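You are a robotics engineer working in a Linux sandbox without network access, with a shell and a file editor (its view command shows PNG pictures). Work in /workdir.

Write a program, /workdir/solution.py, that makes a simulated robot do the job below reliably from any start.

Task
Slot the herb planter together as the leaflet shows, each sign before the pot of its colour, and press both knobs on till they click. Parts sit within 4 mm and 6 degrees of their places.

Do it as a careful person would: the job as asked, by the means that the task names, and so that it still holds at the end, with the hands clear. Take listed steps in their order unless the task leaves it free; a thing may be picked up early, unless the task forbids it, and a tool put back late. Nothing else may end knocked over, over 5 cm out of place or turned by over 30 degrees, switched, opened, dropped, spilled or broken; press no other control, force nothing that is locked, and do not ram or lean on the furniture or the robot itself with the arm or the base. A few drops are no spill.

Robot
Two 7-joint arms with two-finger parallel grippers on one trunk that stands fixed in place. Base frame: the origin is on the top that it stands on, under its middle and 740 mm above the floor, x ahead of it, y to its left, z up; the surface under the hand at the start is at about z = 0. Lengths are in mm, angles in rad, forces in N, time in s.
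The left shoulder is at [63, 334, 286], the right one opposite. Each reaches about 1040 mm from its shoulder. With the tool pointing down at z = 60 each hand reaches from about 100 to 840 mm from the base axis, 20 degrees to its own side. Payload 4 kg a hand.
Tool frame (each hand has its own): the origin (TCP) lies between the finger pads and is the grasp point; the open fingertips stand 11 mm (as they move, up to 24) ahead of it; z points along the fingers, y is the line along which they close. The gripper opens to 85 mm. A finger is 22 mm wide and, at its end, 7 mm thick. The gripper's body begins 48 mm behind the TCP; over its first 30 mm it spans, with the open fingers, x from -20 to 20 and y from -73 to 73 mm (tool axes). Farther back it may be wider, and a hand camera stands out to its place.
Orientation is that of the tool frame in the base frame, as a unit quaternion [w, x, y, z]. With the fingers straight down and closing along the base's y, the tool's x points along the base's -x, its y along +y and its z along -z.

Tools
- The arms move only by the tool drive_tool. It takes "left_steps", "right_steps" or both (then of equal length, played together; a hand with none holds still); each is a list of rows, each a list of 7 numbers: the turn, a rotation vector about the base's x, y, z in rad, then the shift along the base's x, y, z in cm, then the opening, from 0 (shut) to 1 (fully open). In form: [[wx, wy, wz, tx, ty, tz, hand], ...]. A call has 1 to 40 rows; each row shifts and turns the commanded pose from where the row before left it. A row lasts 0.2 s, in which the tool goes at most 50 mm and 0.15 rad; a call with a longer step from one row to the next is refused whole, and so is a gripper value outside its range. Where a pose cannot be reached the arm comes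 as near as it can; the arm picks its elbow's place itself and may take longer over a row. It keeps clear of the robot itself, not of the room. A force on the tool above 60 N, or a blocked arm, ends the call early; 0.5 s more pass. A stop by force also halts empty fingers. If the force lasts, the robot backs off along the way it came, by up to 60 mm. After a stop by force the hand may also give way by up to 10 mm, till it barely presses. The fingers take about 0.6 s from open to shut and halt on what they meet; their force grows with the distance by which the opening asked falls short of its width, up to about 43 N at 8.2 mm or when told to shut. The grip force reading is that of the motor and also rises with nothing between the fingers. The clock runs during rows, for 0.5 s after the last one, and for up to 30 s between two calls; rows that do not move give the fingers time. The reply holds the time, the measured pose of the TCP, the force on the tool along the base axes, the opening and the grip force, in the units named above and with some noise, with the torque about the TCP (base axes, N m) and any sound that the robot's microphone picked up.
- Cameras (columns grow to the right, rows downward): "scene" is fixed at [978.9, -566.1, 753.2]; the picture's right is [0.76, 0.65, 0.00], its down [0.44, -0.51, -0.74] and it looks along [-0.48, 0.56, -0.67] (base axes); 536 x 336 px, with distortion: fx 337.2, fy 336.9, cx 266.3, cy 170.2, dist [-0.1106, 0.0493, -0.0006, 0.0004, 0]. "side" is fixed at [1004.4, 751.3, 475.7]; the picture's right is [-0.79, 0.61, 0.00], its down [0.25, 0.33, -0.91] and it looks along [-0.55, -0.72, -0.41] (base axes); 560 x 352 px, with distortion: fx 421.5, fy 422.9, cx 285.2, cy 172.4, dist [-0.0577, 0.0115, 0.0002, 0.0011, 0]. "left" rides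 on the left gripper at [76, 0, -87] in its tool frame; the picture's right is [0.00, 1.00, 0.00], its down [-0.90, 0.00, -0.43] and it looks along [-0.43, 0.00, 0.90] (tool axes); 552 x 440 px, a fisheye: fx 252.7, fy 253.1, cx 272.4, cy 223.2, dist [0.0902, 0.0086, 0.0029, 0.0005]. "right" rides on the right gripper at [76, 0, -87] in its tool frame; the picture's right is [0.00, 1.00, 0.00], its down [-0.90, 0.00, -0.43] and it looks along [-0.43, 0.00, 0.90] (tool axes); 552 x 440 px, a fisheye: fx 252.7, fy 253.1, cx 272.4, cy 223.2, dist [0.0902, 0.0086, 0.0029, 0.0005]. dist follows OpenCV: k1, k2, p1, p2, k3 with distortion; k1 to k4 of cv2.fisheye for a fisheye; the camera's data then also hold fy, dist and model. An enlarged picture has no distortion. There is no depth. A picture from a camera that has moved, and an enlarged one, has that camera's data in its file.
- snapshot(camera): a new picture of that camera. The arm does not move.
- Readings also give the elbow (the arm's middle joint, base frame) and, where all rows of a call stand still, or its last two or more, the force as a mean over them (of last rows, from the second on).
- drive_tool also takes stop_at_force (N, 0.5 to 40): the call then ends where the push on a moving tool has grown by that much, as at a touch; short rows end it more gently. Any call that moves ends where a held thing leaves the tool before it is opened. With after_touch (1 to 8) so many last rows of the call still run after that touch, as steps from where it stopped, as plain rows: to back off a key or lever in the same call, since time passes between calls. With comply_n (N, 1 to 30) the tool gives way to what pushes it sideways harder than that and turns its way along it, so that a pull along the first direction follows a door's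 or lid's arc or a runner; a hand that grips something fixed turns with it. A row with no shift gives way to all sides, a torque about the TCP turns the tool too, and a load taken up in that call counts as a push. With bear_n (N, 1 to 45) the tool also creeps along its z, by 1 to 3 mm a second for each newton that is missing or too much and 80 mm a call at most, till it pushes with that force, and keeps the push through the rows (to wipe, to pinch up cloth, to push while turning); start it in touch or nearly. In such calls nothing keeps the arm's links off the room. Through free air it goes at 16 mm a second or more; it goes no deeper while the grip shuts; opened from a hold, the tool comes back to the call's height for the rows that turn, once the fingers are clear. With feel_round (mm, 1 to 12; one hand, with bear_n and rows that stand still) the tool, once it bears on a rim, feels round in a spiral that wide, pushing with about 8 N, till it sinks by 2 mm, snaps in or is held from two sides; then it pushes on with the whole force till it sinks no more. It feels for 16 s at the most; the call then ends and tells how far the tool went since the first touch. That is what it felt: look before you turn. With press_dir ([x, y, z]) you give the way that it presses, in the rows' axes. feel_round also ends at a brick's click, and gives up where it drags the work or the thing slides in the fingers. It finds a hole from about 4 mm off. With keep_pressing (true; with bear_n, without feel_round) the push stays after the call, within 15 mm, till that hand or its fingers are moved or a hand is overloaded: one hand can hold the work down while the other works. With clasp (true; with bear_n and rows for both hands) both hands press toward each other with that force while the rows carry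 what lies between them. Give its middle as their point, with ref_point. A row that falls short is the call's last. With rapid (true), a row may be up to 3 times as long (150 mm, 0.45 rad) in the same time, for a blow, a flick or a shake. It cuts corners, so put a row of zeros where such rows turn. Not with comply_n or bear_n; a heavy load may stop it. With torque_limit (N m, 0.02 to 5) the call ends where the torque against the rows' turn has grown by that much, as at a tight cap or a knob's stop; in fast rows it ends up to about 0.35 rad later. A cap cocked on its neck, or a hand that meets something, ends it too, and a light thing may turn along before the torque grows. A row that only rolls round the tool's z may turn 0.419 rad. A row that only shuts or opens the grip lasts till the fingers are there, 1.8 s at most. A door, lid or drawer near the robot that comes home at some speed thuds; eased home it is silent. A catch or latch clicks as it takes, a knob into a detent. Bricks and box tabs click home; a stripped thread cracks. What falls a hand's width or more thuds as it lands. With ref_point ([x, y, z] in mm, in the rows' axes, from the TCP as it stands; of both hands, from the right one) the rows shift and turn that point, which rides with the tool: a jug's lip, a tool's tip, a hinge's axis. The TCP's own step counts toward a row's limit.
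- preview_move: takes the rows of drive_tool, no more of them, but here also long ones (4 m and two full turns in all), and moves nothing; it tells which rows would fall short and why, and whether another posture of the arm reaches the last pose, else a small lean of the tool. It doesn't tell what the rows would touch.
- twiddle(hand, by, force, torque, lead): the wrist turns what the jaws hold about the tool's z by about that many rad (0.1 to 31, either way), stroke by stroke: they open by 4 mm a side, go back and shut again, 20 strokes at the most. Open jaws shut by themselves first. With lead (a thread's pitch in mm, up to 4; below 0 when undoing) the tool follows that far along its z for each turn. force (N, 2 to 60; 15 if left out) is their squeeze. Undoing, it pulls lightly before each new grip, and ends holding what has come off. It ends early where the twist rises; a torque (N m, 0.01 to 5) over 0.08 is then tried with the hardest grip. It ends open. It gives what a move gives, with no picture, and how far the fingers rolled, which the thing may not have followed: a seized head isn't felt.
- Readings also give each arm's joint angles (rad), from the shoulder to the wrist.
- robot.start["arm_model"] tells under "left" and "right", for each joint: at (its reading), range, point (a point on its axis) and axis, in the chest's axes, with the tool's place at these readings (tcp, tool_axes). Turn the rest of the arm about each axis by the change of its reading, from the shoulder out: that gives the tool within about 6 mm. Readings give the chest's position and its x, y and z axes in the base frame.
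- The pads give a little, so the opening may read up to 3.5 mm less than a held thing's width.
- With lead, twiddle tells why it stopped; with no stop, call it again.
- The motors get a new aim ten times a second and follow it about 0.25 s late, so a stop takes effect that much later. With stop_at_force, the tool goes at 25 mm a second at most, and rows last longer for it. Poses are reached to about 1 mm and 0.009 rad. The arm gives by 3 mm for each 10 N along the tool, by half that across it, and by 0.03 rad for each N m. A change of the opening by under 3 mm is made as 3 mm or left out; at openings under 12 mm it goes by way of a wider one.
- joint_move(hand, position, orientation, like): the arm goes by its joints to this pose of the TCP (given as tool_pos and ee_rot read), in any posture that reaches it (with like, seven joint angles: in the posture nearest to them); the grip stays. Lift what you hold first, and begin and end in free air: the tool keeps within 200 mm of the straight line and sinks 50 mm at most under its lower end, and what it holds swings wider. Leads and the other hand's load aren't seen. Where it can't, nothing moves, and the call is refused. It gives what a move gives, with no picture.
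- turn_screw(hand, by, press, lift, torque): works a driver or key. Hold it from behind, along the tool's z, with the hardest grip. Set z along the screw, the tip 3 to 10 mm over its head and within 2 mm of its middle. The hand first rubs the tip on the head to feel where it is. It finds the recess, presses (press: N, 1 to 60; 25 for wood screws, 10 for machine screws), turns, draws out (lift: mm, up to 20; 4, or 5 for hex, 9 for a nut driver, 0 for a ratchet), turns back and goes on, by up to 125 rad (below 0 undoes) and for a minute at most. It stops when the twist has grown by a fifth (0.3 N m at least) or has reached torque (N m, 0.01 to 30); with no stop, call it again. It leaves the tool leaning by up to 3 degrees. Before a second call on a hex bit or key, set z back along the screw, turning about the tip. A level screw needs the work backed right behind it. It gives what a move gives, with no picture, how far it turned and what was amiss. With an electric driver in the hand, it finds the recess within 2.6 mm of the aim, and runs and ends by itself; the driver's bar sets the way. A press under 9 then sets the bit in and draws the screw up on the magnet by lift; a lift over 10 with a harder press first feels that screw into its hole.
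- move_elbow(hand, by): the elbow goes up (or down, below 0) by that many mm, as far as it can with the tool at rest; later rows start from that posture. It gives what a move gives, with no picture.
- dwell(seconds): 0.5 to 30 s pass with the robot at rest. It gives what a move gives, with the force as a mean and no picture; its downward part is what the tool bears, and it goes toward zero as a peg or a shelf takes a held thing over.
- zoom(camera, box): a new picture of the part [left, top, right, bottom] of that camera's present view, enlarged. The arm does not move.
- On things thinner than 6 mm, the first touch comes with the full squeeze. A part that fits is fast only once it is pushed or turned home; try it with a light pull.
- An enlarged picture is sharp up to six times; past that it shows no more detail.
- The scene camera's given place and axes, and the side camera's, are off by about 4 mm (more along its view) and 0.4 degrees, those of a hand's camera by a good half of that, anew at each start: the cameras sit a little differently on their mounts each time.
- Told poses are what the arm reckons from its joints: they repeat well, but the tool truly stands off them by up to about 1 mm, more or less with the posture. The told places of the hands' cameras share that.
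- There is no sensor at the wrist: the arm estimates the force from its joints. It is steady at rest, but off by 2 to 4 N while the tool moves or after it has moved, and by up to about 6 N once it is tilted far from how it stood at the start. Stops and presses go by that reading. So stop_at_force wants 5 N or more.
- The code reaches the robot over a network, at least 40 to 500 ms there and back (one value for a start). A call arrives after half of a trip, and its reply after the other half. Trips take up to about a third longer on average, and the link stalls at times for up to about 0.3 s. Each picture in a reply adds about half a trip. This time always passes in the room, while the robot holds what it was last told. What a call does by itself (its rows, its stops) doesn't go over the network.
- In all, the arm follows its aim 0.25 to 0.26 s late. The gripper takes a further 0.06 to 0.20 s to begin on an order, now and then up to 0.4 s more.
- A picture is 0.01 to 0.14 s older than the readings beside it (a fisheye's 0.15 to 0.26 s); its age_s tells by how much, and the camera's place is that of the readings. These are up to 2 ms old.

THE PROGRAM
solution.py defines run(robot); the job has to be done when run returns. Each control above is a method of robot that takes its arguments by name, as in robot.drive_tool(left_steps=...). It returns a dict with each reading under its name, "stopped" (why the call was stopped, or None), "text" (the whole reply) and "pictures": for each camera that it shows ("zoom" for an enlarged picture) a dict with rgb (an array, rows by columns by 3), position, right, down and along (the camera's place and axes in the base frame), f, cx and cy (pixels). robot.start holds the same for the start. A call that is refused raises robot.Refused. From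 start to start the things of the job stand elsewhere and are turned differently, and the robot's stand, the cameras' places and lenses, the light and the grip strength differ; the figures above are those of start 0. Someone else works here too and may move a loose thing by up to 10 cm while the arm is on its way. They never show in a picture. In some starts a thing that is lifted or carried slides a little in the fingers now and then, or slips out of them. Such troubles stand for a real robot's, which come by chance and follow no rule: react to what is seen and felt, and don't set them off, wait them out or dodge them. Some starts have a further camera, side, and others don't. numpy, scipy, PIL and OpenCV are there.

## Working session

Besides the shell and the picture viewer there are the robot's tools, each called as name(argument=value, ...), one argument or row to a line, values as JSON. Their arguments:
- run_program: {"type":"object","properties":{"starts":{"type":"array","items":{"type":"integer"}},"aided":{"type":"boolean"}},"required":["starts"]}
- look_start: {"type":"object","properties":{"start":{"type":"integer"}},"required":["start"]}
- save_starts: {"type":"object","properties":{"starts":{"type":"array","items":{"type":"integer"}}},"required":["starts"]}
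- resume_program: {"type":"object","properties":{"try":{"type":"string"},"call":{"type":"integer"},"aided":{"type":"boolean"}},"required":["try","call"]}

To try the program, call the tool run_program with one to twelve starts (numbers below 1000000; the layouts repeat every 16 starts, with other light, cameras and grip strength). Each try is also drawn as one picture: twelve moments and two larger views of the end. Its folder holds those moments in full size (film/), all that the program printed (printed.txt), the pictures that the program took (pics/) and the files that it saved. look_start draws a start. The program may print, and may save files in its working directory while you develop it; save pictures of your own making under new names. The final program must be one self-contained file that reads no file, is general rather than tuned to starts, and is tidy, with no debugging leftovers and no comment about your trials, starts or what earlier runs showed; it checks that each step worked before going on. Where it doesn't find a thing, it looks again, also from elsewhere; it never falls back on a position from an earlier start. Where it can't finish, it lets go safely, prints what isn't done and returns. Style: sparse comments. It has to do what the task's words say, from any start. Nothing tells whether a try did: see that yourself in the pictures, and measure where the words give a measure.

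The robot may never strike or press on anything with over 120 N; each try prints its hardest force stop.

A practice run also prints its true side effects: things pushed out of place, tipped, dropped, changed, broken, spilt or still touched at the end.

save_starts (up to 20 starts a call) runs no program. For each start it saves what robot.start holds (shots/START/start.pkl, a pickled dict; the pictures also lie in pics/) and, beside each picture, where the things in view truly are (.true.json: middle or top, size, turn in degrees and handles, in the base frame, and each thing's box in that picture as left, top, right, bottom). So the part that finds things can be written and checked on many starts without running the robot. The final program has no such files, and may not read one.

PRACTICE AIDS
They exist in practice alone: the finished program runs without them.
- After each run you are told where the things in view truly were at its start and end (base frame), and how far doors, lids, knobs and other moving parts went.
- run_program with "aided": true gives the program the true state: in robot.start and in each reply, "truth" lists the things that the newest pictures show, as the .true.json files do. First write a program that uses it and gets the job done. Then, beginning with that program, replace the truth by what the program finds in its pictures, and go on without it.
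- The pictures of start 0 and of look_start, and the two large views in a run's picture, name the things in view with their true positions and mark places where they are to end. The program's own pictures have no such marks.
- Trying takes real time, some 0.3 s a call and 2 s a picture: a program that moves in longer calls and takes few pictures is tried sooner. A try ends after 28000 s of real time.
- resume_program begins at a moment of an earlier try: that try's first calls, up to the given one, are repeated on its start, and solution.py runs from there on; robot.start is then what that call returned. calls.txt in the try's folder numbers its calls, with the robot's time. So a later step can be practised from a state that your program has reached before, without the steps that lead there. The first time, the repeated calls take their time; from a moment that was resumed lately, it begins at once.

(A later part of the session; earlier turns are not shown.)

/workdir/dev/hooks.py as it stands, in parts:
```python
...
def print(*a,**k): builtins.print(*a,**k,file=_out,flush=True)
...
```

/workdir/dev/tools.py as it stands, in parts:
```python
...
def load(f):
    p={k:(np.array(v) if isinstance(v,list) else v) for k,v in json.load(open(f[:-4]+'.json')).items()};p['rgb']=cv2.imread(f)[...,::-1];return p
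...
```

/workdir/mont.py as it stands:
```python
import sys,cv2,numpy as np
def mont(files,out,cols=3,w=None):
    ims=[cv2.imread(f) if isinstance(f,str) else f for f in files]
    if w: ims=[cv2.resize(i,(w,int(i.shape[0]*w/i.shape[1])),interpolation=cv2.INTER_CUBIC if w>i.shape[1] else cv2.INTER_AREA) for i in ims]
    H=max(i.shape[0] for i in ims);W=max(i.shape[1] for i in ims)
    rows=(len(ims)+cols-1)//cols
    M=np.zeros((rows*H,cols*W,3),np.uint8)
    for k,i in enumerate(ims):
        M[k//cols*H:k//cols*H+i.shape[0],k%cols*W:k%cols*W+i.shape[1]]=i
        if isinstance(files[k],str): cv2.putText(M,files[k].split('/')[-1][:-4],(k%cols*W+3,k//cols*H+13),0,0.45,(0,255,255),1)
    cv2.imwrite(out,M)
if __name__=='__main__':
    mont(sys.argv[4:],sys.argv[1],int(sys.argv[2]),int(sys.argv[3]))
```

```bash
cd /workdir && cat src/b_fit.py
```

```text
# ---------------------------------------------------------------- fitting models to pictures

class View:
    """An enlarged (pinhole) picture, its camera's pose and the grippers that may block it."""

    def __init__(self, camera, picture, mount, grippers):
        self.camera, self.grippers = camera, grippers
        self.told = camera_pose(picture)
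        self.T = self.told @ mount
        self.f, self.centre = picture["f"], np.array([picture["cx"], picture["cy"]])
        self.rgb = cv2.GaussianBlur(np.asarray(picture["rgb"], np.float32), (0, 0), 0.7)
        self.size = np.array(self.rgb.shape[1::-1])

    @property
    def eye(self):
        return self.T[:3, 3]

    def project(self, points):
        p = apply(inv(self.T), points)
        depth = np.maximum(p[..., 2], 1)
        return p[..., :2] / depth[..., None] * self.f + self.centre, depth

    def sees(self, points, blockers):
        pixel, _ = self.project(points)
        seen = ((pixel > 4) & (pixel < self.size - 5)).all(1)
        for shape, T in self.grippers + blockers:
            index = np.flatnonzero(seen)
            off_ray = np.cross(unit(points[index] - self.eye), apply(T, shape.middle) - self.eye)
            index = index[norm(off_ray) < shape.radius]
            if len(index):
                seen[index] = ~shape.hides(T, self.eye, points[index])
        return seen

    @cached_property
    def materials(self):
        """For each material, how many pixels away the nearest colour that may be it lies."""
        hue, saturation, value = cv2.split(cv2.cvtColor(self.rgb, cv2.COLOR_RGB2HSV))

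        def tint(middle, width, least):
            return (np.abs((hue - middle + 180) % 360 - 180) < width) & (saturation > least) & (value > 12)

        brown = tint(35, 14, 0.22)
        masks = (brown, value < 110, (value < 85) & (value * saturation < 22), brown,
                 tint(120, 35, 0.35), tint(6, 15, 0.72), tint(285, 40, 0.3))
        return np.array([distance_map(cv2.medianBlur(mask.astype(np.uint8), 3) > 0) for mask in masks])

    def sample(self, pixels):
        return cv2.remap(self.rgb, pixels.astype(np.float32), None, cv2.INTER_LINEAR, borderMode=cv2.BORDER_REPLICATE)


def distance_map(mask):
    return np.minimum(cv2.distanceTransform((~mask).astype(np.uint8), cv2.DIST_L2, 3), 255).astype(np.uint8)


def camera_pose(picture):
    axes = np.column_stack([picture["right"], picture["down"], picture["along"]])
    return rigid(pose(axes, picture["position"]))


def brighter_side(material, upward):
    """1 where the picture should be brighter beyond a face's edge, -1 where darker, else 0."""
    return ((material == BURNT) | (material == BLACK)) * 1 - ((material == WOOD) & (upward > 0.7))


class Outline:
    """The edges of a part that show in a view, each with the picture's edges that lie near it."""
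    PEAKS = 4

    def __init__(self, view, part, blockers, span):
        self.view, self.part = view, part
        e = part.shape.contour(apply(inv(part.T), view.eye))
        e = e[view.sees(apply(part.T, e[:, :3]), blockers)]
        self.local = e[:, :3]
        self.pixel, depth = view.project(apply(part.T, self.local))
        self.scale = view.f / depth
        along, outward = (view.project(apply(part.T, self.local + e[:, k:k + 3]))[0] - self.pixel for k in (3, 9))
        self.length = np.minimum(norm(along) / self.scale, 1)
        along = unit(along)
        self.normal = along[:, ::-1] * (1, -1)
        self.normal *= np.where((outward * self.normal).sum(1) < 0, -1, 1)[:, None]
        if len(e):
            polarity = brighter_side(e[:, 12], e[:, 6:9] @ part.T[2, :3])
            self.scan(along, polarity, int(np.clip(span * self.scale.max(), 3, 40)) + 3)

    def scan(self, along, polarity, span):
        offsets = np.arange(-span, span + 1)
        line = self.pixel[:, None] + offsets[:, None] * self.normal[:, None]
        a, b, c = (self.view.sample(line + k * along[:, None]) for k in (-1.5, 0, 1.5))
        mean = (a + b + c) / 3
        step = (mean[:, 2:] - mean[:, :-2]) / 2
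        slope, sideways = norm(step), norm(c - a)[:, 1:-1] / 3
        contrast = slope / (norm(mean[:, 1:-1]) + 40)
        strength = np.clip((contrast - 0.012) / 0.05, 0, 1) * (sideways < 0.5 * slope + 1)
        strength *= np.where(polarity[:, None] * step[..., 1] < -0.3 * slope, 0.25, 1)
        before, here, after = slope[:, :-2], slope[:, 1:-1], slope[:, 2:]
        strength = strength[:, 1:-1] * ((here >= before) & (here > after))
        strongest = cv2.dilate(here, np.ones((1, 9), np.uint8))
        strength *= np.clip(2 * here / (strongest + 1e-6), 0, 1) ** 2
        place = offsets[2:-2] + 0.5 * (after - before) / np.maximum(2 * here - before - after, 1e-6)
        best = np.argsort(-strength, 1)[:, :self.PEAKS]
        self.peaks, self.strength = (np.take_along_axis(m, best, 1) for m in (place.clip(-99, 99), strength))

    def match(self, tolerance):
        """Per point: how many pixels off the likeliest edge lies, and how much it counts."""
        pixel, _ = self.view.project(apply(self.part.T, self.local))
        off = self.peaks - ((pixel - self.pixel) * self.normal).sum(1)[:, None]
        width = np.maximum(tolerance * self.scale, 0.8)[:, None]
        weight = self.strength * np.exp(-0.5 * (off / width) ** 2)
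        best = (np.arange(len(off)), weight.argmax(1))
        return off[best], weight[best] * self.length

    def gradients(self):
        """The points, and how their pixels move along the normals as they shift in the base frame."""
        points = apply(self.part.T, self.local)
        pixel, depth = self.view.project(points)
        back = -((pixel - self.view.centre) * self.normal).sum(1)
        return points, np.column_stack([self.normal * self.view.f, back]) / depth[:, None] @ self.view.T[:3, :3].T


class Freedom:
    """A rigid motion that a fit may give to some parts or views.

    Its spread (three turns in degrees, three shifts in mm) counts in the axes of `frame`,
    or in each member's own axes if there is none.
    """

    def __init__(self, members, turns, shifts, frame=None):
        self.members, self.frame = members, frame
        self.spread = np.r_[np.radians(turns) * np.ones(3), shifts * np.ones(3)] + 1e-6
        self.total = np.zeros(6)

    def jacobian(self, outline, points, gradients):
        for member, sign in ((outline.part, 1), (outline.view, -1)):
            if member in self.members:
                F = member.T if self.frame is None else self.frame
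                g = sign * gradients @ F[:3, :3]
                return np.hstack([np.cross(apply(inv(F), points), g), g])
        return np.zeros((len(points), 6))

    def move(self, step):
        self.total += step
        D = pose(rot(step[:3]), step[3:])
        for member in self.members:
            F = member.T if self.frame is None else self.frame
            member.T = rigid(F @ D @ inv(F) @ member.T)


def placed(parts):
    return [(p.shape, p.T) for p in dict.fromkeys(parts) if p.T is not None]


def outlines(views, parts, scene, span):
    found = [Outline(view, part, placed([*parts, *scene]), span) for view in views for part in parts]
    return [o for o in found if len(o.local)]


def fit(views, parts, freedoms, scene=(), tolerances=(2.0, 0.8, 0.3)):
    """Moves parts and views, within their freedoms, till the models' edges lie on the pictures'."""
    prior = np.concatenate([f.spread for f in freedoms]) ** -2.0
    for tolerance in tolerances:
        found = outlines(views, parts, scene, 3 * tolerance)
        rows = []
        for o in found:
            points, gradients = o.gradients()
            rows.append(np.hstack([f.jacobian(o, points, gradients) for f in freedoms]))
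        for shrink in (1, 1, 0.8, 0.6, 0.5):
            H, b = np.diag(prior), -prior * np.concatenate([f.total for f in freedoms])
            for o, J in zip(found, rows):
                off, weight = o.match(tolerance * shrink)
                weight = weight / (1 + (0.4 * o.scale) ** 2)
                H += J.T @ (J * weight[:, None])
                b += J.T @ (off * weight)
            for f, step in zip(freedoms, np.linalg.solve(H, b).reshape(-1, 6)):
                f.move(step)


def support(views, parts, scene=()):
    """How much of the parts' visible edges the pictures bear out, and how much there is of them."""
    found = outlines(views, parts, scene, 1.2)
    return sum(o.match(0.45)[1].sum() for o in found), sum(o.length.sum() for o in found)


def agreement(views, parts, scene=()):
    borne_out, visible = support(views, parts, scene)
    return borne_out / (visible + 5)


def colour_agreement(views, part, scene):
    skin, matches = moved(part.T, part.shape.skin[::3], 1), [[0]]
    for view in views:
        facing = skin[(unit(view.eye - skin[:, :3]) * skin[:, 3:6]).sum(1) > 0.3]
        facing = facing[view.sees(facing[:, :3], placed([part, *scene]))]
        col, row = view.project(facing[:, :3])[0].round().astype(int).T
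        matches.append(view.materials[facing[:, 6].astype(int), row, col] < 3)
    return np.concatenate(matches).mean()


# ---------------------------------------------------------------- searching pictures for a shape

class Chart:
    """A view's edges that no known part explains, as distance maps for sixteen directions."""
    EDGES, SPOTS = 56, 16

    def __init__(self, view, known):
        self.view = view
        level = np.log(view.rgb + 25)
        dx, dy = (cv2.Sobel(level, cv2.CV_32F, *order) for order in ((1, 0), (0, 1)))
        channel = (dx ** 2 + dy ** 2).argmax(2)[..., None]
        gx, gy = (np.take_along_axis(d, channel, 2)[..., 0] for d in (dx, dy))
        edges = cv2.Canny((gx * 500).astype(np.int16), (gy * 500).astype(np.int16), 70, 150, L2gradient=True)
        for o in outlines([view], known, (), 0):
            for pixel, normal, scale in zip(o.pixel, o.normal, o.scale):
                ends = (pixel + np.outer((-1.6, 1.6), normal[::-1] * (scale, -scale))).round().astype(int).tolist()
                cv2.line(edges, *ends, 0, max(3, int(1.5 * scale)))
        rising = np.arctan2(gy, gx) + np.pi * (gx * dx[..., 0] + gy * dy[..., 0] < 0)
        signed = np.array([distance_map((edges > 0) & (np.cos(rising - k * np.pi / 8) > 0.92)) for k in range(16)])
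        self.maps = np.vstack([signed, np.minimum(signed[:8], signed[8:]), view.materials])

    def sketch(self, shape, direction):
        """A few edge points and surface spots that show from a direction, and how much edge there is."""
        if direction not in shape.sketches:
            way = unit(np.array(direction) + 0.05)
            eye = shape.middle + 450 * way
            edges, spots = shape.contour(eye), shape.skin[shape.skin[:, 3:6] @ way > 0.1]
            edges, spots = (rows[~shape.hides(np.eye(4), eye, rows[:, :3])] for rows in (edges, spots[::3]))
            length = norm(np.cross(edges[:, 3:6], way))
            edges, spots = evenly(edges, length, self.EDGES), evenly(spots, spots[:, 3:6] @ way, self.SPOTS)
            outward = np.cross(edges[:, 3:6], way)
            edges[:, 3:6] *= np.where((outward * edges[:, 9:12]).sum(1) < 0, -1, 1)[:, None]
            rows = np.vstack([edges[:, np.r_[0:9, 12]], spots[:, np.r_[0:6, 3:7]]])
            shape.sketches[direction] = rows.T.astype(np.float32), length.sum()
        return shape.sketches[direction]

    def score(self, shape, poses, tolerance):
        view = self.view
        seen = (inv(view.T) @ poses).astype(np.float32)
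        R, t = seen[:, :3, :3], seen[:, :3, 3:]
        ways = unit(-(t.transpose(0, 2, 1) @ R)[:, 0] - shape.middle)
        cells, index = np.unique(np.round(ways * 5 + 5).astype(int) @ (121, 11, 1), return_inverse=True)
        sketches = [self.sketch(shape, (c // 121 - 5, c // 11 % 11 - 5, c % 11 - 5)) for c in cells]
        rows, length = (np.array(column)[index] for column in zip(*sketches))
        p, tangent = R @ rows[:, :3] + t, R @ rows[:, 3:6]
        depth = np.maximum(p[:, 2], 20)
        u, v = p[:, 0] / depth, p[:, 1] / depth
        outward = np.arctan2(tangent[:, 0] - u * tangent[:, 2], v * tangent[:, 2] - tangent[:, 1])
        polarity = brighter_side(rows[:, 9], (poses[:, 2:3, :3].astype(np.float32) @ rows[:, 6:9])[:, 0])
        sector = np.round(outward * (8 / np.pi)).astype(int) + 8 * (polarity < 0)
        layer = np.where(polarity == 0, 16 + sector % 8, sector % 16)
        layer[:, self.EDGES:] = 24 + rows[:, 9, self.EDGES:]
        col, row = ((w * view.f + c + 0.5).astype(int) for w, c in zip((u, v), view.centre))
        inside = (col >= 0) & (col < view.size[0]) & (row >= 0) & (row < view.size[1])
        off = self.maps[layer, row * inside, col * inside] / (tolerance * view.f / depth + 1)
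        match = np.where(inside, np.maximum(1 - off, 0), 0.3)
        return length * match[:, :self.EDGES].mean(1) ** 2 * (0.2 + match[:, self.EDGES:].mean(1) ** 2)


def evenly(rows, weights, count):
    return rows[np.searchsorted(np.cumsum(weights), (np.arange(count) + 0.5) / count * weights.sum())]


def scatter(shape, poses, turns, shifts, frame=np.eye(4)):
    """Turns poses about the shape's middle and shifts them, both along the frame's axes."""
    result = poses.copy()
    result[:, :3, :3] = rot(turns @ frame[:3, :3].T) @ poses[:, :3, :3]
    result[:, :3, 3] += (poses - result)[:, :3, :3] @ shape.middle + shifts @ frame[:3, :3].T
    return result


def around(shape, T, count, turns, shifts, frame=np.eye(4)):
    spread = RANDOM.uniform(-1, 1, (2, count, 3))
    return scatter(shape, np.tile(T, (count, 1, 1)), spread[0] * np.radians(turns), spread[1] * shifts, frame)


def best_distinct(shape, poses, scores, count, apart):
    order = np.argsort(-scores)[:40 * count]
    R, size = poses[order, :3, :3], (shape.hi - shape.lo) / 2
    spread = (R * size) @ R.transpose(0, 2, 1)
    marks = np.hstack([R @ shape.middle + poses[order, :3, 3], R[:, :, 2] * size[2], spread.reshape(-1, 9) / 2])
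    free, kept = np.ones(len(order), bool), []
    while free.any() and len(kept) < count:
        kept.append(free.argmax())
        free &= norm(marks - marks[kept[-1]]) > apart
    return poses[order[kept]]


def search(views, shape, poses, known=(), turns=1, shifts=1, frame=np.eye(4), tolerance=12, count=5):
    """Climbs from the likeliest of the given poses, moving only along the axes marked in turns and shifts."""
    charts = [Chart(view, known) for view in views]

    def rate(trials):
        batches = np.array_split(trials, len(trials) // 3000 + 1)
        return np.concatenate([sum(chart.score(shape, batch, tolerance) for chart in charts) for batch in batches])

    size = (shape.hi - shape.lo) / 2
    levers = np.sqrt(size @ size - size ** 2)
    scores, crowd = rate(poses), np.clip(len(poses) // 200, 12, 120)
    for keep, brood in ((crowd, 16), (crowd // 3 + count, 24), (3 * count, 40)):
        poses = best_distinct(shape, poses, scores, keep, tolerance * 0.7)
        for step in tolerance * np.array([0.35, 0.25, 0.2, 0.12]):
            trials = np.repeat(poses, brood, 0)
            noise = RANDOM.normal(0, step, (2, len(trials), 3)) * (RANDOM.random((2, len(trials), 3)) < 0.7)
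            noise[:, ::brood] = 0
            spin = (trials[:, :3, :3] @ (noise[0] / levers)[..., None])[..., 0] @ frame[:3, :3]
            trials = scatter(shape, trials, 1.5 * spin * turns, noise[1] * shifts, frame)
            rated = rate(trials).reshape(-1, brood)
            poses, scores = trials[np.arange(len(poses)) * brood + rated.argmax(1)], rated.max(1)
        tolerance *= 0.55
    return best_distinct(shape, poses, scores, count, tolerance)
```

```bash
cd /workdir && cat src/c_rig.py && cat dev/v1.py
```

```text
# ---------------------------------------------------------------- the robot

class Trouble(Exception):
    """A step did not work out."""


def other(hand):
    return HANDS[hand == "left"]


def yaw_and_lean(T):
    upright = T @ DOWN
    lean = swing(Z, upright[:3, 2])
    return np.radians(heading(pose(rot(-lean)) @ upright)), lean


def lens_pixels(lens, points):
    """Where points, given in a camera's own axes, fall in its plain picture."""
    k, radius = lens.get("dist", np.zeros(4)), norm(points[:, :2])
    theta = np.arctan2(radius, points[:, 2])
    t = theta.clip(0, 1.3) if lens.get("model") == "fisheye" else np.tan(theta.clip(0, 0.9))
    flat = unit(points[:, :2]) * (t * (1 + k[0] * t ** 2 + k[1] * t ** 4))[:, None]
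    return flat * (lens["f"], lens.get("fy", lens["f"])) + (lens["cx"], lens["cy"])


class Rig:
    def __init__(self, robot):
        self.robot, self.state = robot, robot.start
        self.lenses = robot.start["pictures"]
        self.fixed = [name for name in self.lenses if name not in HANDS]
        self.mount = {name: np.eye(4) for name in self.lenses}
        self.bracket = {hand: inv(self.tool(hand)) @ camera_pose(self.lenses[hand]) for hand in HANDS}
        self.aim = {hand: self.tool(hand) for hand in HANDS}
        self.jaws = {hand: min(85.0, self.opening(hand)) for hand in HANDS}

    def tool(self, hand):
        w, *xyz = self.state[f"{hand}_ee_rot"]
        return pose(Rotation.from_quat([*xyz, w]).as_matrix(), self.state[f"{hand}_tool_pos"])

    def opening(self, hand):
        return self.state[f"{hand}_opening"]

    def force(self, hand):
        return np.array(self.state[f"{hand}_wrist_force"])

    def heard(self, word):
        return word in self.state["text"].lower()

    def wrist_middle(self, hand):
        """The tool's yaw at which the last joint is in the middle of its range."""
        last = self.state[f"{hand}_joint angles"][6]
        return yaw_and_lean(self.aim[hand])[0] + (last if hand == "left" else -last)

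    def path(self, hand, goals, speed):
        """Row by row poses through the goals, easing in and out and turning the way the wrist allows."""
        middle, poses = self.wrist_middle(hand), [self.aim[hand]]
        yaw, lean = yaw_and_lean(poses[0])
        for goal in goals:
            start = poses[-1][:3, 3]
            new_yaw, new_lean = yaw_and_lean(goal)
            new_yaw = (new_yaw - middle + np.pi) % (2 * np.pi) - np.pi + middle
            rows = max(norm(goal[:3, 3] - start) / (0.2 * speed), (abs(new_yaw - yaw) + norm(new_lean - lean)) / 0.145)
            pace = np.r_[0.3, 0.7, np.ones(max(0, int(np.ceil(rows - 2)))), 0.7, 0.3] if rows > 0.3 else np.ones(1)
            for s in np.cumsum(pace) / pace.sum():
                R = rot(lean + s * (new_lean - lean)) @ rot(Z * (yaw + s * (new_yaw - yaw)))
                poses.append(pose(R, start + s * (goal[:3, 3] - start)) @ DOWN)
            yaw, lean = new_yaw, new_lean
        return poses[1:]

    def drive(self, hand, poses, **options):
        """Plays the poses; tells whether all were played."""
        for first in range(0, len(poses), 40):
            chunk = [self.aim[hand], *poses[first:first + 40]]
            rows = [np.r_[rotvec(b[:3, :3] @ a[:3, :3].T), (b - a)[:3, 3] / 10, self.jaws[hand] / 85].round(6).tolist()
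                    for a, b in zip(chunk, chunk[1:])]
            self.state = self.robot.drive_tool(**{f"{hand}_steps": rows}, **options)
            aim, here = chunk[-1], self.tool(hand)
            twist, offset = rotvec(here[:3, :3] @ aim[:3, :3].T), (here - aim)[:3, 3]
            if self.state["stopped"] or "bear_n" in options or norm(twist) > 0.1 or norm(offset) > 20:
                self.aim[hand] = here
            elif norm(self.force(hand)) < 5:
                share = 1.0 if norm(offset) > 2.5 else 0.2
                self.aim[hand] = pose(rot(share * twist) @ aim[:3, :3], aim[:3, 3] + share * offset)
            else:
                self.aim[hand] = aim
            if self.state["stopped"]:
                return False
        return True

    def move(self, hand, *goals, speed=200):
        for route in (goals, goals[-1:], goals[-1:]):
            if not self.drive(hand, self.path(hand, route, speed) + [route[-1]]):
                break
            miss = inv(route[-1]) @ self.tool(hand)
            if norm(miss[:3, 3]) < 3 and norm(rotvec(miss[:3, :3])) < 0.04:
                return
        raise Trouble(f"the {hand} hand did not get where it was sent")

    def creep(self, hand, goal, force, speed=25):
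        """Moves till the goal or a touch; tells whether the way was free."""
        return self.drive(hand, self.path(hand, [goal], speed), stop_at_force=force)

    def grip(self, hand, opening):
        self.jaws[hand] = float(np.clip(opening, 0, 85))
        self.drive(hand, [self.aim[hand]] * 2)

    def view(self, camera, points, margin=12):
        """An enlarged picture of the points, or None if they are out of the camera's sight."""
        lens = self.lenses[camera]
        told = self.tool(camera) @ self.bracket[camera] if camera in HANDS else camera_pose(lens)
        local = apply(inv(told @ self.mount[camera]), np.atleast_2d(points))
        pixels, pad = lens_pixels(lens, local), (margin * lens["f"] / norm(local))[:, None]
        size = np.array(lens["rgb"].shape[1::-1])
        lo, hi = (pixels - pad).min(0).clip(0, size), (pixels + pad).max(0).clip(0, size)
        if (hi - lo).min() < 4:
            return None
        aspect = np.ones(2) if camera in HANDS else size / size[0]
        half = np.minimum(aspect * max(((hi - lo) / aspect).max(), size[0] / 7), size) / 2
        centre = ((lo + hi) / 2).clip(half, size - half)
        reply = self.robot.zoom(camera=camera, box=np.r_[centre - half, centre + half].round(1).tolist())
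        grippers = [(gripper_shape(round(self.opening(hand))), self.tool(hand)) for hand in HANDS]
        return View(camera, reply["pictures"]["zoom"], self.mount[camera], grippers)

    def views(self, cameras, points, margin=12):
        return [v for v in (self.view(camera, points, margin) for camera in cameras) if v]


POT_BOARD={"panel":[(62.5,66,6),(110.5,66,6)],"pot":[(-97.5,90,6),(-9.5,90,6),(-53.5,14,6)],"sign":[(-101.5,-76,6),(-29.5,-62,6),(42.5,-76,6)]}
# fingertip place in the part's frame, tool yaw, width, spare opening, travel from first entry
GRIPS={"panel":((0,0,90),90,6,18,11),"rail":((0,0,10),0,6,16,36),"deck":((34,6,-8),90,19,16,97),"pot":((0,0,50),0,56,14,48),
       "sign":((0,0,36),0,5,14,30),"bar":((0,0,-7),0,26,12,19),"knob":((0,0,3),0,22,14,10)}
PARK={"left":downward((490,320,320),0),"right":downward((490,-310,320),0)}
def desc(T): return f'{T[:3,3]} yaw {heading(T):.2f} up {np.degrees(T[:2,2])}'
def dd(D): return f'{D[:3,3]} {np.degrees(rotvec(D[:3,:3]))}'
class Job:
    def __init__(s,robot):
        s.rig=Rig(robot);P=Part
        s.floor=P('floor');s.panels=[P('panel'),P('panel')];s.rails=[P('rail'),P('rail')];s.deck=P('deck');s.bar=P('bar')
        s.pots=[P('pot',c) for c in COLOURS];s.signs=[P('sign',c) for c in COLOURS];s.knobs=[P('knob'),P('knob')]
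        s.all=[s.floor,s.panels[0],s.rails[0],s.panels[1],s.rails[1],s.deck,s.bar,s.pots[0],s.signs[0],s.pots[1],s.signs[1],s.pots[2],s.signs[2],*s.knobs]
        s.order=[*s.panels,*s.rails,s.deck,*s.pots,*s.signs,s.bar,*s.knobs]
        seats=[(-110,0,7),(110,0,7),(0,41,24),(0,-41,24),(0,0,60),(-68,6,18),(0,6,18),(68,6,18),(-68,-31,36),(0,-31,36),(68,-31,36),(0,0,138),(-110,0,147),(110,0,147)]
        for p,c in zip(s.order,seats):p.seat=shift(*c)
        s.floor.seat=np.eye(4);s.built=[s.floor]
    def true(s,p):
        t=s.rig.state['truth'][s.all.index(p)]
        return shift(*t['centre'])@turn(Z,t['yaw'])@shift(z=-p.shape.hi[2]/2),t['tilt']
    def refresh(s,p):
        T,tilt=s.true(p)
        if p.T is None or norm(apply(T,p.shape.middle)-p.middle)>3:
            if p.T is not None: print('   MOVED',p.name,apply(T,p.shape.middle)-p.middle,tilt)
            p.T=T;return True
    def calibrate(s):
        r=s.rig;allv=[];fr=[];c=s.floor.middle
        dbg('backs',r.views(['left'],np.vstack([p.points for p in s.signs])),[],s.all)
        for h in HANDS:r.move(h,shift(z=320-r.aim[h][2,3])@r.aim[h],PARK[h])
        for y in(-300,0,320): dbg('survey',r.views([h for h in HANDS if y*PARK[h][1,3]>=0]+r.fixed,[(x,y+d,0) for x in(300,510,720) for d in(-190,0,190)]),[],s.all)
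        dbg('leaflet',r.views(HANDS,[(220,0,130)],230),[],s.all)
        pv=r.robot.preview_move(left_steps=[[0,0,0,0,0,-10,1],[0,0,0,60,0,0,1],[0,0,0,-60,0,0,1],[0,0,3.1,0,0,0,1],[0,0,1,0,0,0,1],[0,0,-3,0,0,0,1],[0,1.5,0,0,0,0,1]]);print({k:v for k,v in pv.items() if k not in('pictures','truth')})
        pv=r.robot.preview_move(left_steps=[[0,0,0,0,0,-10,1]]);print({k:v for k,v in pv.items() if k not in('pictures','truth')})
        for h,yaws in(('right',(100,20,-60)),('left',(60,-20,-100))):
            r.move(other(h),shift(z=max(0,320-r.aim[other(h)][2,3]))@r.aim[other(h)],PARK[other(h)]);vs=[]
            r.move(h,downward((c[0],c[1],250),yaws[0]))
            for y in yaws:
                r.move(h,downward((c[0],c[1],130),y)@shift(x=-15))
                v=[w for x in(-70,70) for w in r.views([h],apply(s.floor.T,(x,0,18)),75)];vs+=v
                fr.append(Freedom(v,.02,.15))
            fr+=[Freedom(vs,.25,2.5),Freedom(vs,.05,.5,s.floor.T.copy())];allv+=vs
        r.move('left',downward((c[0],c[1],250),0),PARK['left'])
        for v in r.views(r.fixed,s.floor.points,30): fr.append(Freedom([v],.4,4));allv.append(v)
        fr.append(Freedom([s.floor],(0,0,2),(4,4,0)))
        fit(allv,[s.floor],fr,s.all,(12,8,6,3,1,.3));dbg('calib',allv,[s.floor],s.all)
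        for f in fr:
            if f.spread[3]>2 and isinstance(f.members[0],View):
                cam=f.members[0].camera;r.mount[cam]=pose(rot(f.total[:3]),f.total[3:]);print(cam,dd(r.mount[cam]),(r.bracket[cam]@r.mount[cam])[:3,3] if cam in HANDS else '')
        print('floor',desc(s.floor.T),np.array([agreement([v],s.floor,s.all) for v in allv]))
    def mates(s,p):
        k=p.kind;x,y,z=p.seat[:3,3]
        if k=='panel': return [(0,u,0) for u in(-24,24)],[apply(s.floor.T,(x,u,18)) for u in(-24,24)]
        if k=='rail': return [(u,0,0) for u in(-110,110)],[apply(q.T,(0,y,53)) for q in s.panels]
        if k in('deck','bar'): return [(u,0,0) for u in(-110,110)],[apply(q.T,(0,0,150)) for q in s.panels]
        if k in('pot','sign'): return [(0,0,0)],[apply(s.deck.T,(x,y,6))]
        return [(0,0,0)],[apply(s.panels[int(x>0)].T,(0,0,150))]
    def entry(s,p):
        a,b=map(np.array,s.mates(p));yaw=heading(s.floor.T)
        if len(a)>1: yaw=np.degrees(np.arctan2(*(b[1]-b[0])[1::-1])-np.arctan2(*(a[1]-a[0])[1::-1]))
        return shift(*b.mean(0))@turn(Z,yaw)
    def gauge(s,h,p,held=True):
        r=s.rig;old=s.floor.T.copy();s.refresh(s.floor)
        flat=shift(*s.floor.T[:2,3])@turn(Z,heading(s.floor.T))
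        for q in s.built: q.T=flat@inv(old)@q.T if q.kind=='panel' else flat@q.seat
        if held: s.refresh(p)
        a,b=s.mates(p);pts=np.vstack([p.points,b])
        own=r.views([h],pts,25)+[v for m in (b if p.kind!='panel' else [np.array(b)]) for v in r.views([h],m,35)]
        far=r.views(r.fixed,np.vstack([pts,s.floor.points]),10)
        fr=[Freedom([v],.03,.7) for v in far]+[Freedom(s.built,(.1,.1,1),(2,2,.7),flat)]
        for q in s.built[1:]:
            fr.append(Freedom([q],(.1,1,.3),(.2,.2,.1),q.T@shift(z=11)) if q.kind=='panel' else Freedom([q],(.5 if q.kind!='deck' else .05,.05,.2),(.4,.4,.1)))
        ps=s.built+[p]*held
        if held: fr.append(Freedom([p],2,2,r.tool(h)))
        fit(own+far,ps,fr,s.all)
        print('   ag',np.array([agreement([v],p,s.all) for v in own+far]))
        dbg(p.name,own+far,ps,s.all)
    def do(s,p):
        r=s.rig;h='right' if p.kind in('rail','deck','bar') else 'left';print('==',p.name,r.state['t'],NCALL[0])
        if norm((r.tool(other(h))-PARK[other(h)])[:3,3])>20: r.move(other(h),shift(z=300-r.aim[other(h)][2,3])@r.aim[other(h)],PARK[other(h)])
        tip,yaw,w,spare,travel=GRIPS[p.kind]
        G=downward(tip,-yaw)@shift(z=-reach(w))
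        r.jaws[h]=w+spare
        for k in range(3):
            s.refresh(p)
            if p.kind in('pot','knob'): p.T=shift(*p.T[:3,3])@turn(Z,90 if p.kind=='knob' else 45)
            if s.true(p)[1]>30 or (s.true(p)[1]>8 and p.kind!='knob'): raise Trouble('tipped')
            over=p.T@G;over[2,3]=p.points[:,2].max()+50
            hi=lambda T:shift(z=max(0,240-T[2,3]))@T
            r.move(h,hi(r.aim[h]),hi(over),over)
            if not s.refresh(p):break
        own=r.views([h],p.points,15);far=r.views(r.fixed,p.points,30)
        fit(own+far,[p],[Freedom([v],.1,1.5) for v in far]+[Freedom([p],(15,15,0) if p.kind=='knob' else (.5,.5,2),(2,2,.7),p.T@shift(z=p.shape.middle[2]))],s.all,(3,2,.8,.3))
        print('   pick',desc(p.T),'true',s.true(p)[0][:3,3],s.true(p)[1],np.array([agreement([v],p,s.all) for v in own+far]));dbg('pick '+p.name,own+far,[p],s.all)
        T=p.T@G;r.move(h,T@shift(z=-(p.shape.hi[2]-tip[2]+8)),speed=100)
        if not r.creep(h,T,8): print('   touched',r.force(h),(r.tool(h)-T)[:3,3])
        r.grip(h,0);H=inv(r.tool(h))@p.T;print('   grip',r.opening(h),r.force(h))
        r.move(h,shift(z=25)@r.aim[h],speed=40)
        r.move(h,shift(z=185-25-p.T[2,3])@r.aim[h],speed=120)
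        def held():
            if abs(r.opening(h)-w)>3: raise Trouble('lost')
            p.T=r.tool(h)@H
        held()
        if s.refresh(p): H=inv(r.tool(h))@p.T
        s.refresh(s.floor)
        E=s.entry(p);top=shift(z=185-E[2,3])@E@inv(H)
        if p is s.panels[0]: r.move(h,shift(y=200)@top,shift(z=-110)@top,speed=120)
        else: r.move(h,top,speed=120)
        held()
        if s.refresh(p): H=inv(r.tool(h))@p.T
        for up in(25,4):
            r.move(h,shift(z=up)@E@inv(H),speed=80);held();s.gauge(h,p);H0=H;H=inv(r.tool(h))@p.T;E0=E;E=s.entry(p)
            if p.kind in('pot','knob'): H=H@turn(Z,heading(E)-heading(p.T))
            print('   dH',dd(inv(H0)@H),'dE',dd(inv(E0)@E))
        a=np.array(s.mates(p)[0])
        for k in range(6):
            D=inv(shift(z=3)@E)@r.tool(h)@H;err=np.abs(apply(D,a)-a)[:,:2].max()
            if err<.5:break
            goal=shift(z=3)@E@inv(H)
            if k: goal=pose(goal[:3,:3],r.aim[h][:3,3]-.6*E[:3,:3]@D[:3,3])
            r.move(h,goal)
        print('   aligned',k,err)
        early=10.5 if p.kind=='sign' else 0
        z=(r.tool(h)@H)[2,3]-E[2,3]
        ok=r.creep(h,shift(z=-(z+travel-early+(0 if early else 3)))@r.aim[h],8,speed=15)
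        left=(r.tool(h)@H)[2,3]-E[2,3]+travel
        print('   in',ok,round(left,1),r.force(h))
        if 'left the tool' in (r.state['stopped'] or ''): raise Trouble('lost')
        if p.kind=='knob':
            for F in(15,30,45):
                r.drive(h,[r.aim[h]]*6,bear_n=F);print('   press',F,round((r.tool(h)@H)[2,3]-E[2,3]+travel,1),r.force(h),r.heard('click'),r.state['stopped'])
                if r.heard('click'):print(r.state['text']);break
            r.drive(h,[shift(z=.3*r.force(h)[2]*0)@r.aim[h]]);print('   after',r.force(h))
        r.grip(h,w+(6 if p.kind=='sign' else 10));r.move(h,shift(z=p.shape.hi[2]-tip[2]+25)@r.aim[h],speed=80)
        p.T=s.floor.T@p.seat;s.built.append(p)
        print('   true seat',dd(inv(s.true(s.floor)[0]@p.seat)@s.true(p)[0]),s.true(p)[1])
        dbg('seated '+p.name,r.views([h]+r.fixed,p.points,25),[p],s.all)
        if abs(s.true(p)[0][2,3]-p.seat[2,3])>3 and p.kind!='knob': raise Trouble('stuck')
def run(robot):
    j=Job(robot)
    for p in j.all:j.refresh(p)
    j.calibrate()
    for p in j.order:
        for k in range(3):
            try: j.do(p);break
            except Trouble as e:
                print('TROUBLE',e)
                if str(e)!='lost' and 'left the tool' not in (j.rig.state['stopped'] or ''): return
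                j.rig.state=robot.dwell(seconds=3);j.rig.views(j.rig.fixed,j.true(p)[0][:3,3],150);j.rig.state=robot.dwell(seconds=3)
                r=j.rig
                for h in HANDS:
                    r.jaws[h]=85;r.move(h,shift(z=max(0,240-r.aim[h][2,3]))@r.aim[h],PARK[h])
                dbg('fallen '+p.name,r.views(list(HANDS)+r.fixed,j.true(p)[0][:3,3],200),[],j.all)
                if j.true(p)[1]>8:
                    if p.kind in('panel','deck'):return
                    break
```

```bash
cd /workdir && cat dev/hooks.py && cat dev/tools.py && cat dev/log.py dev/events.py dev/notes.py; cat /tmp/t1.py
```

```text
import pickle,time,traceback,builtins
np.set_printoptions(precision=2,suppress=True,linewidth=170)
NCALL=[0];LOG=[];DBG=[];_out=open('out.txt','w')
def print(*a,**k): builtins.print(*a,**k,file=_out,flush=True)
_vi=View.__init__
def _init(self,camera,picture,mount,grippers):
    _vi(self,camera,picture,mount,grippers);self.n=NCALL[0]
View.__init__=_init
def dbg(tag,views,parts,scene):
    DBG.append((tag,NCALL[0],[(v.n,v.camera,v.T.copy()) for v in views],[(p.kind,p.colour,p.T.copy(),p in parts) for p in dict.fromkeys([*parts,*scene]) if p.T is not None]))
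class Spy:
    def __init__(s,r):
        s._r=r;s.start=r.start;s.Refused=r.Refused;LOG.append((0,'start',{},{a:b for a,b in r.start.items() if a!='pictures'}))
    def __getattr__(s,name):
        def f(**k):
            r=getattr(s._r,name)(**k);NCALL[0]+=1
            LOG.append((NCALL[0],name,k,{a:b for a,b in r.items() if a!='pictures'}));return r
        return f
_run=run
def run(robot):
    t=time.time();c=time.process_time()
    try:_run(Spy(robot))
    except BaseException:
        print(traceback.format_exc());raise
    finally:
        pickle.dump(LOG,open('log.pkl','wb'));pickle.dump(DBG,open('dbg.pkl','wb'))
        builtins.print('real %.0f s cpu %.0f s'%(time.time()-t,time.process_time()-c),open('out.txt').read().strip().split('\n')[-1])
import sys,json,glob,pickle,time,os
sys.path.insert(0,'/workdir')
from mont import mont
for _f in sorted(glob.glob('/workdir/src/*.py')): exec(compile(open(_f).read(),_f,'exec'))
np.set_printoptions(precision=2,suppress=True,linewidth=170)
def load(f):
    p={k:(np.array(v) if isinstance(v,list) else v) for k,v in json.load(open(f[:-4]+'.json')).items()};p['rgb']=cv2.imread(f)[...,::-1];return p
def mk(kind,c,yaw,colour=None):
    p=Part(kind,colour);p.T=shift(*c)@turn(Z,yaw);return p
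def overlay(view,parts,scene=(),s=2,gam=.8):
    im=cv2.resize((255*(view.rgb[...,::-1]/255).clip(0,1)**gam).astype('u1'),None,fx=s,fy=s,interpolation=cv2.INTER_CUBIC)
    for o in outlines([view],parts,scene,1):
        off,w=o.match(.35)
        for p,k in zip(o.pixel,w/np.maximum(o.length,1e-6)):
            cv2.circle(im,tuple(np.round(((p+.5)*s-.5)*16).astype(int)),14,(0,255,0) if k>.4 else (0,0,255),-1,cv2.LINE_AA,4)
    return im
def desc(T): return f'{T[:3,3]} yaw {heading(T):.2f} up {np.degrees(T[:2,2])}'
def rect(v,T,ur,vr,s=4,grid=10,gam=.7):
    u=np.arange(ur[0],ur[1],1/s);w=np.arange(vr[1],vr[0],-1/s);uu,vv=np.meshgrid(u,w)
    im=v.sample(v.project(apply(T,np.stack([uu,vv,0*uu],-1)))[0]);im=np.ascontiguousarray((255*(im[...,::-1]/255)**gam).astype('u1'));o=im.copy()
    for a in np.arange(np.ceil(ur[0]/grid)*grid,ur[1],grid):
        x=int(round((a-ur[0])*s));cv2.line(o,(x,0),(x,9999),(255,255,0),1);cv2.putText(im,'%g'%a,(x+2,10),0,.35,(0,255,255))
    for a in np.arange(np.ceil(vr[0]/grid)*grid,vr[1],grid):
        y=int(round((vr[1]-a)*s));cv2.line(o,(0,y),(9999,y),(255,255,0),1);cv2.putText(im,'%g'%a,(0,y-2),0,.35,(0,255,255))
    return cv2.addWeighted(im,.8,o,.2,0)
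def dirs(n):
    n=str(n)
    if '/' in n: return [n]
    a,_,b=n.partition('.');return sorted(glob.glob(f'/workdir/runs/{int(a):03d}_'+(f'*start{b}' if b else '*')),key=lambda d:int(d.split('start')[-1].split('_')[0]))
class Run:
    def __init__(s,n):
        s.dir=dirs(n)[0];s.log=pickle.load(open(s.dir+'/log.pkl','rb'));s.dbg=pickle.load(open(s.dir+'/dbg.pkl','rb'))
        fs=sorted(glob.glob(s.dir+'/pics/*_zoom.png'),key=lambda f:int(os.path.basename(f).split('_')[0]))
        s.files=dict(zip([l[0] for l in s.log if l[1]=='zoom'],fs))
    def state(s,n): return next(l[3] for l in s.log[n::-1] if 'left_tool_pos' in l[3])
    def tool(s,n,h):
        st=s.state(n);w,*q=st[h+'_ee_rot'];return pose(Rotation.from_quat([*q,w]).as_matrix(),st[h+'_tool_pos'])
    def view(s,n,T=None):
        st=s.state(n);v=View(s.log[n][2]['camera'],load(s.files[n]),np.eye(4),[(gripper_shape(round(st[h+'_opening'])),s.tool(n,h)) for h in HANDS]);v.n=n
        if T is not None:v.T=T.copy()
        return v
    def case(s,i):
        tag,n,vs,ps=s.dbg[i];views=[s.view(k,T) for k,c,T in vs];scene=[];parts=[]
        for kind,col,T,a in ps:
            p=Part(kind,col);p.T=T.copy();scene.append(p)
            if a:parts.append(p)
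        return views,parts,scene
    def show(s,idx,out='/tmp/a.png',cols=4,w=490):
        ims=[]
        for i in idx:
            views,parts,scene=s.case(i)
            for v in views:
                im=overlay(v,parts,scene);cv2.putText(im,f'{i} {s.dbg[i][0]} {v.camera} {v.n}',(5,28),0,1,(0,255,255),2);ims.append(im)
        mont(ims,out,cols,w)
# usage: log.py RUN FROM TO hand truth-index
exec(open('/workdir/dev/tools.py').read())
r=Run(sys.argv[1]);h=sys.argv[4];i=int(sys.argv[5]) if len(sys.argv)>5 else None
for n,name,k,s in r.log[int(sys.argv[2]):int(sys.argv[3])+1]:
    if name=='zoom':continue
    t=s['truth'][i] if i is not None and 'truth' in s else None
    print(n,len(k.get(h+'_steps',[])),s['t'],s[h+'_tool_pos'],round(heading(r.tool(n,h))),'F',s[h+'_wrist_force'],s[h+'_opening'],t and (t['centre'],t['yaw'],t['tilt']),(s['stopped'] or '')[:70],s[h+'_joint angles'] if len(sys.argv)>6 else '')
# lists what moved unheld, or slid in the fingers, in aided runs
exec(open('/workdir/dev/tools.py').read())
for a in [d for x in sys.argv[1:] for d in dirs(x)]:
    r=Run(a);L=[l for l in r.log if 'left_tool_pos' in l[3]];print('==',os.path.basename(r.dir),L[-1][3]['t'],open(r.dir+'/out.txt').read().strip().split('\n')[-1][:80])
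    for (m,_,_,a),(n,name,k,b) in zip(L,L[1:]):
        for i,(u,v) in enumerate(zip(a['truth'][:15],b['truth'])):
            c0,c1=np.array(u['centre']),np.array(v['centre'])
            if norm(c1-c0)<3:continue
            hs=[h for h in HANDS if a[h+'_grip_force']>10 and a[h+'_opening']>2 and norm(c0-a[h+'_tool_pos'])<110]
            if hs:
                h=hs[0];d=apply(inv(r.tool(n,h)),c1)-apply(inv(r.tool(m,h)),c0)
                if norm(d)>1.9 or abs(u['tilt']-v['tilt'])>1: print(f"  {n} t{b['t']:.0f} {i}:{u['name']}",'LOST' if b[h+'_opening']<2 else 'slid',d.round().astype(int),u['tilt'],v['tilt'],'mv',(np.array(b[h+'_tool_pos'])-a[h+'_tool_pos']).round().astype(int),c1 if norm(d)>30 else '')
            elif norm((c1-c0)[:2])>3: print(f"  {n} t{b['t']:.0f} {i}:{u['name']} MOVED",c0,c1,u['yaw'],v['yaw'],v['tilt'],'L',b['left_tool_pos'],'R',b['right_tool_pos'])
# unusual lines in the replies of runs
exec(open('/workdir/dev/tools.py').read())
for d in [d for x in sys.argv[1:] for d in dirs(x)]:
    r=Run(d);base=set(r.log[0][3]);print(os.path.basename(d))
    for n,name,k,s in r.log:
        if name in('zoom','preview_move'):continue
        for q in s:
            if q not in base and 'mean' not in q and 'joints allow' not in q and 'as much as was asked' not in str(s[q]) and q!='stops so far': print('  ',n,k.get('bear_n',''),q[:60],':',str(s[q])[:70])
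exec(open('/workdir/dev/tools.py').read())
def kit(name):
    if name=='floor': return [mk('floor',(0,0,0),0)]
    if name=='pot': return [mk('pot board',(0,0,0),0),mk('panel',(62.5,66,6),0),mk('panel',(110.5,66,6),0)]+[mk('pot',(*c,6),0,k) for c,k in zip([(-97.5,90),(-9.5,90),(-53.5,14)],COLOURS)]+[mk('sign',(*c,6),0,k) for c,k in zip([(-101.5,-76),(-29.5,-62),(42.5,-76)],COLOURS)]
    return [mk('rail board',(0,0,0),0),mk('deck',(0,-59.5,20),0),mk('rail',(0,76,6),0),mk('rail',(0,114,6),0),mk('bar',(0,33,20),0)]
S={k:joined(kit(k)) for k in('floor','pot','rail')}
for d in dirs(11):
    r=Run(d);views=[v for i,c in enumerate(r.dbg) if c[0]=='survey' for v in r.case(i)[0] if v.camera in HANDS];tr=r.log[0][3]['truth']
    for k,i,j in(('rail',5,1),('pot',1,1),('floor',0,0)):
        t=time.time();vs={'rail':views[:1],'pot':views[3:],'floor':views[1:3]}[k]
        seeds=around(S[k],shift(500,{'rail':-300,'pot':300,'floor':0}[k]),30000,(0,0,180),(220,220,0))
        P=search(vs,S[k],seeds,turns=Z,shifts=(1,1,0),tolerance=20,count=3);ag=[]
        for T in P:
            ps=kit(k)
            for p in ps:p.T=T@p.T
            fit(vs[:1],ps,[Freedom(ps,(.3,.3,2),4,T)],tolerances=(3,1.5,.6));ag.append(agreement(vs[:1],ps))
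            if len(ag)==1:e=ps[j].middle-tr[i]['centre'],(heading(ps[j].T)-tr[i]['yaw'])
        print(d[-7:],k,'%.1fs'%(time.time()-t),e[0],round(e[1]),np.array(ag))
```

```bash
cd /workdir && python3 mont.py /tmp/a.png 2 800 start0/pics/000_scene.png start0/pics/000_side.png start0/pics/000_left.png start0/pics/000_right.png && ls runs | tail -10 && python3 -c "
import pickle
s=pickle.load(open('shots/0/start.pkl','rb'))
print([k for k in s]); print(s['arm_model']['left'])
"
```

```text
010_start5
010_start6
011_start10
011_start11
011_start12
011_start13
011_start14
011_start7
011_start8
011_start9
['stopped', 'text', 't', 'left_tool_pos', 'left_ee_rot', 'left_wrist_force', 'left_wrist_torque', 'left_opening', 'left_grip_force', 'left_joint angles', 'left_elbow', 'right_tool_pos', 'right_ee_rot', 'right_wrist_force', 'right_wrist_torque', 'right_opening', 'right_grip_force', 'right_joint angles', 'right_elbow', 'chest position', 'chest axes', 'pictures', 'arm_model']
{'at': [0.58573, 0.51644, 1.2617, 1.56451, -0.49602, 1.42663, -2.42461], 'range': [[-3.05433, 3.05433], [-2.19911, 2.19911], [-3.05433, 3.05433], [0.03491, 2.53073], [-3.05433, 3.05433], [-2.04204, 2.04204], [-3.05433, 3.05433]], 'point': [[60.0, 330.0, -128.3], [63.0, 334.5, 0.0], [153.1, 282.4, 183.0], [242.9, 220.4, 362.9], [402.5, 350.5, 329.8], [482.0, 418.7, 314.4], [482.1, 418.4, 147.0]], 'axis': [[0.0, 0.0, -1.0], [0.5528, 0.8333, 0.0], [0.4114, -0.273, 0.8696], [-0.5221, 0.7115, 0.4703], [0.7497, 0.6458, -0.1447], [-0.6527, 0.7576, -0.0006], [-0.0004, -0.0011, -1.0]], 'slides': [False, False, False, False, False, False, False], 'tcp': [482.0, 418.3, 4.9], 'tool_axes': [[-1.0, 0.0057, 0.0004], [0.0057, 1.0, -0.0011], [-0.0004, -0.0011, -1.0]]}
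```

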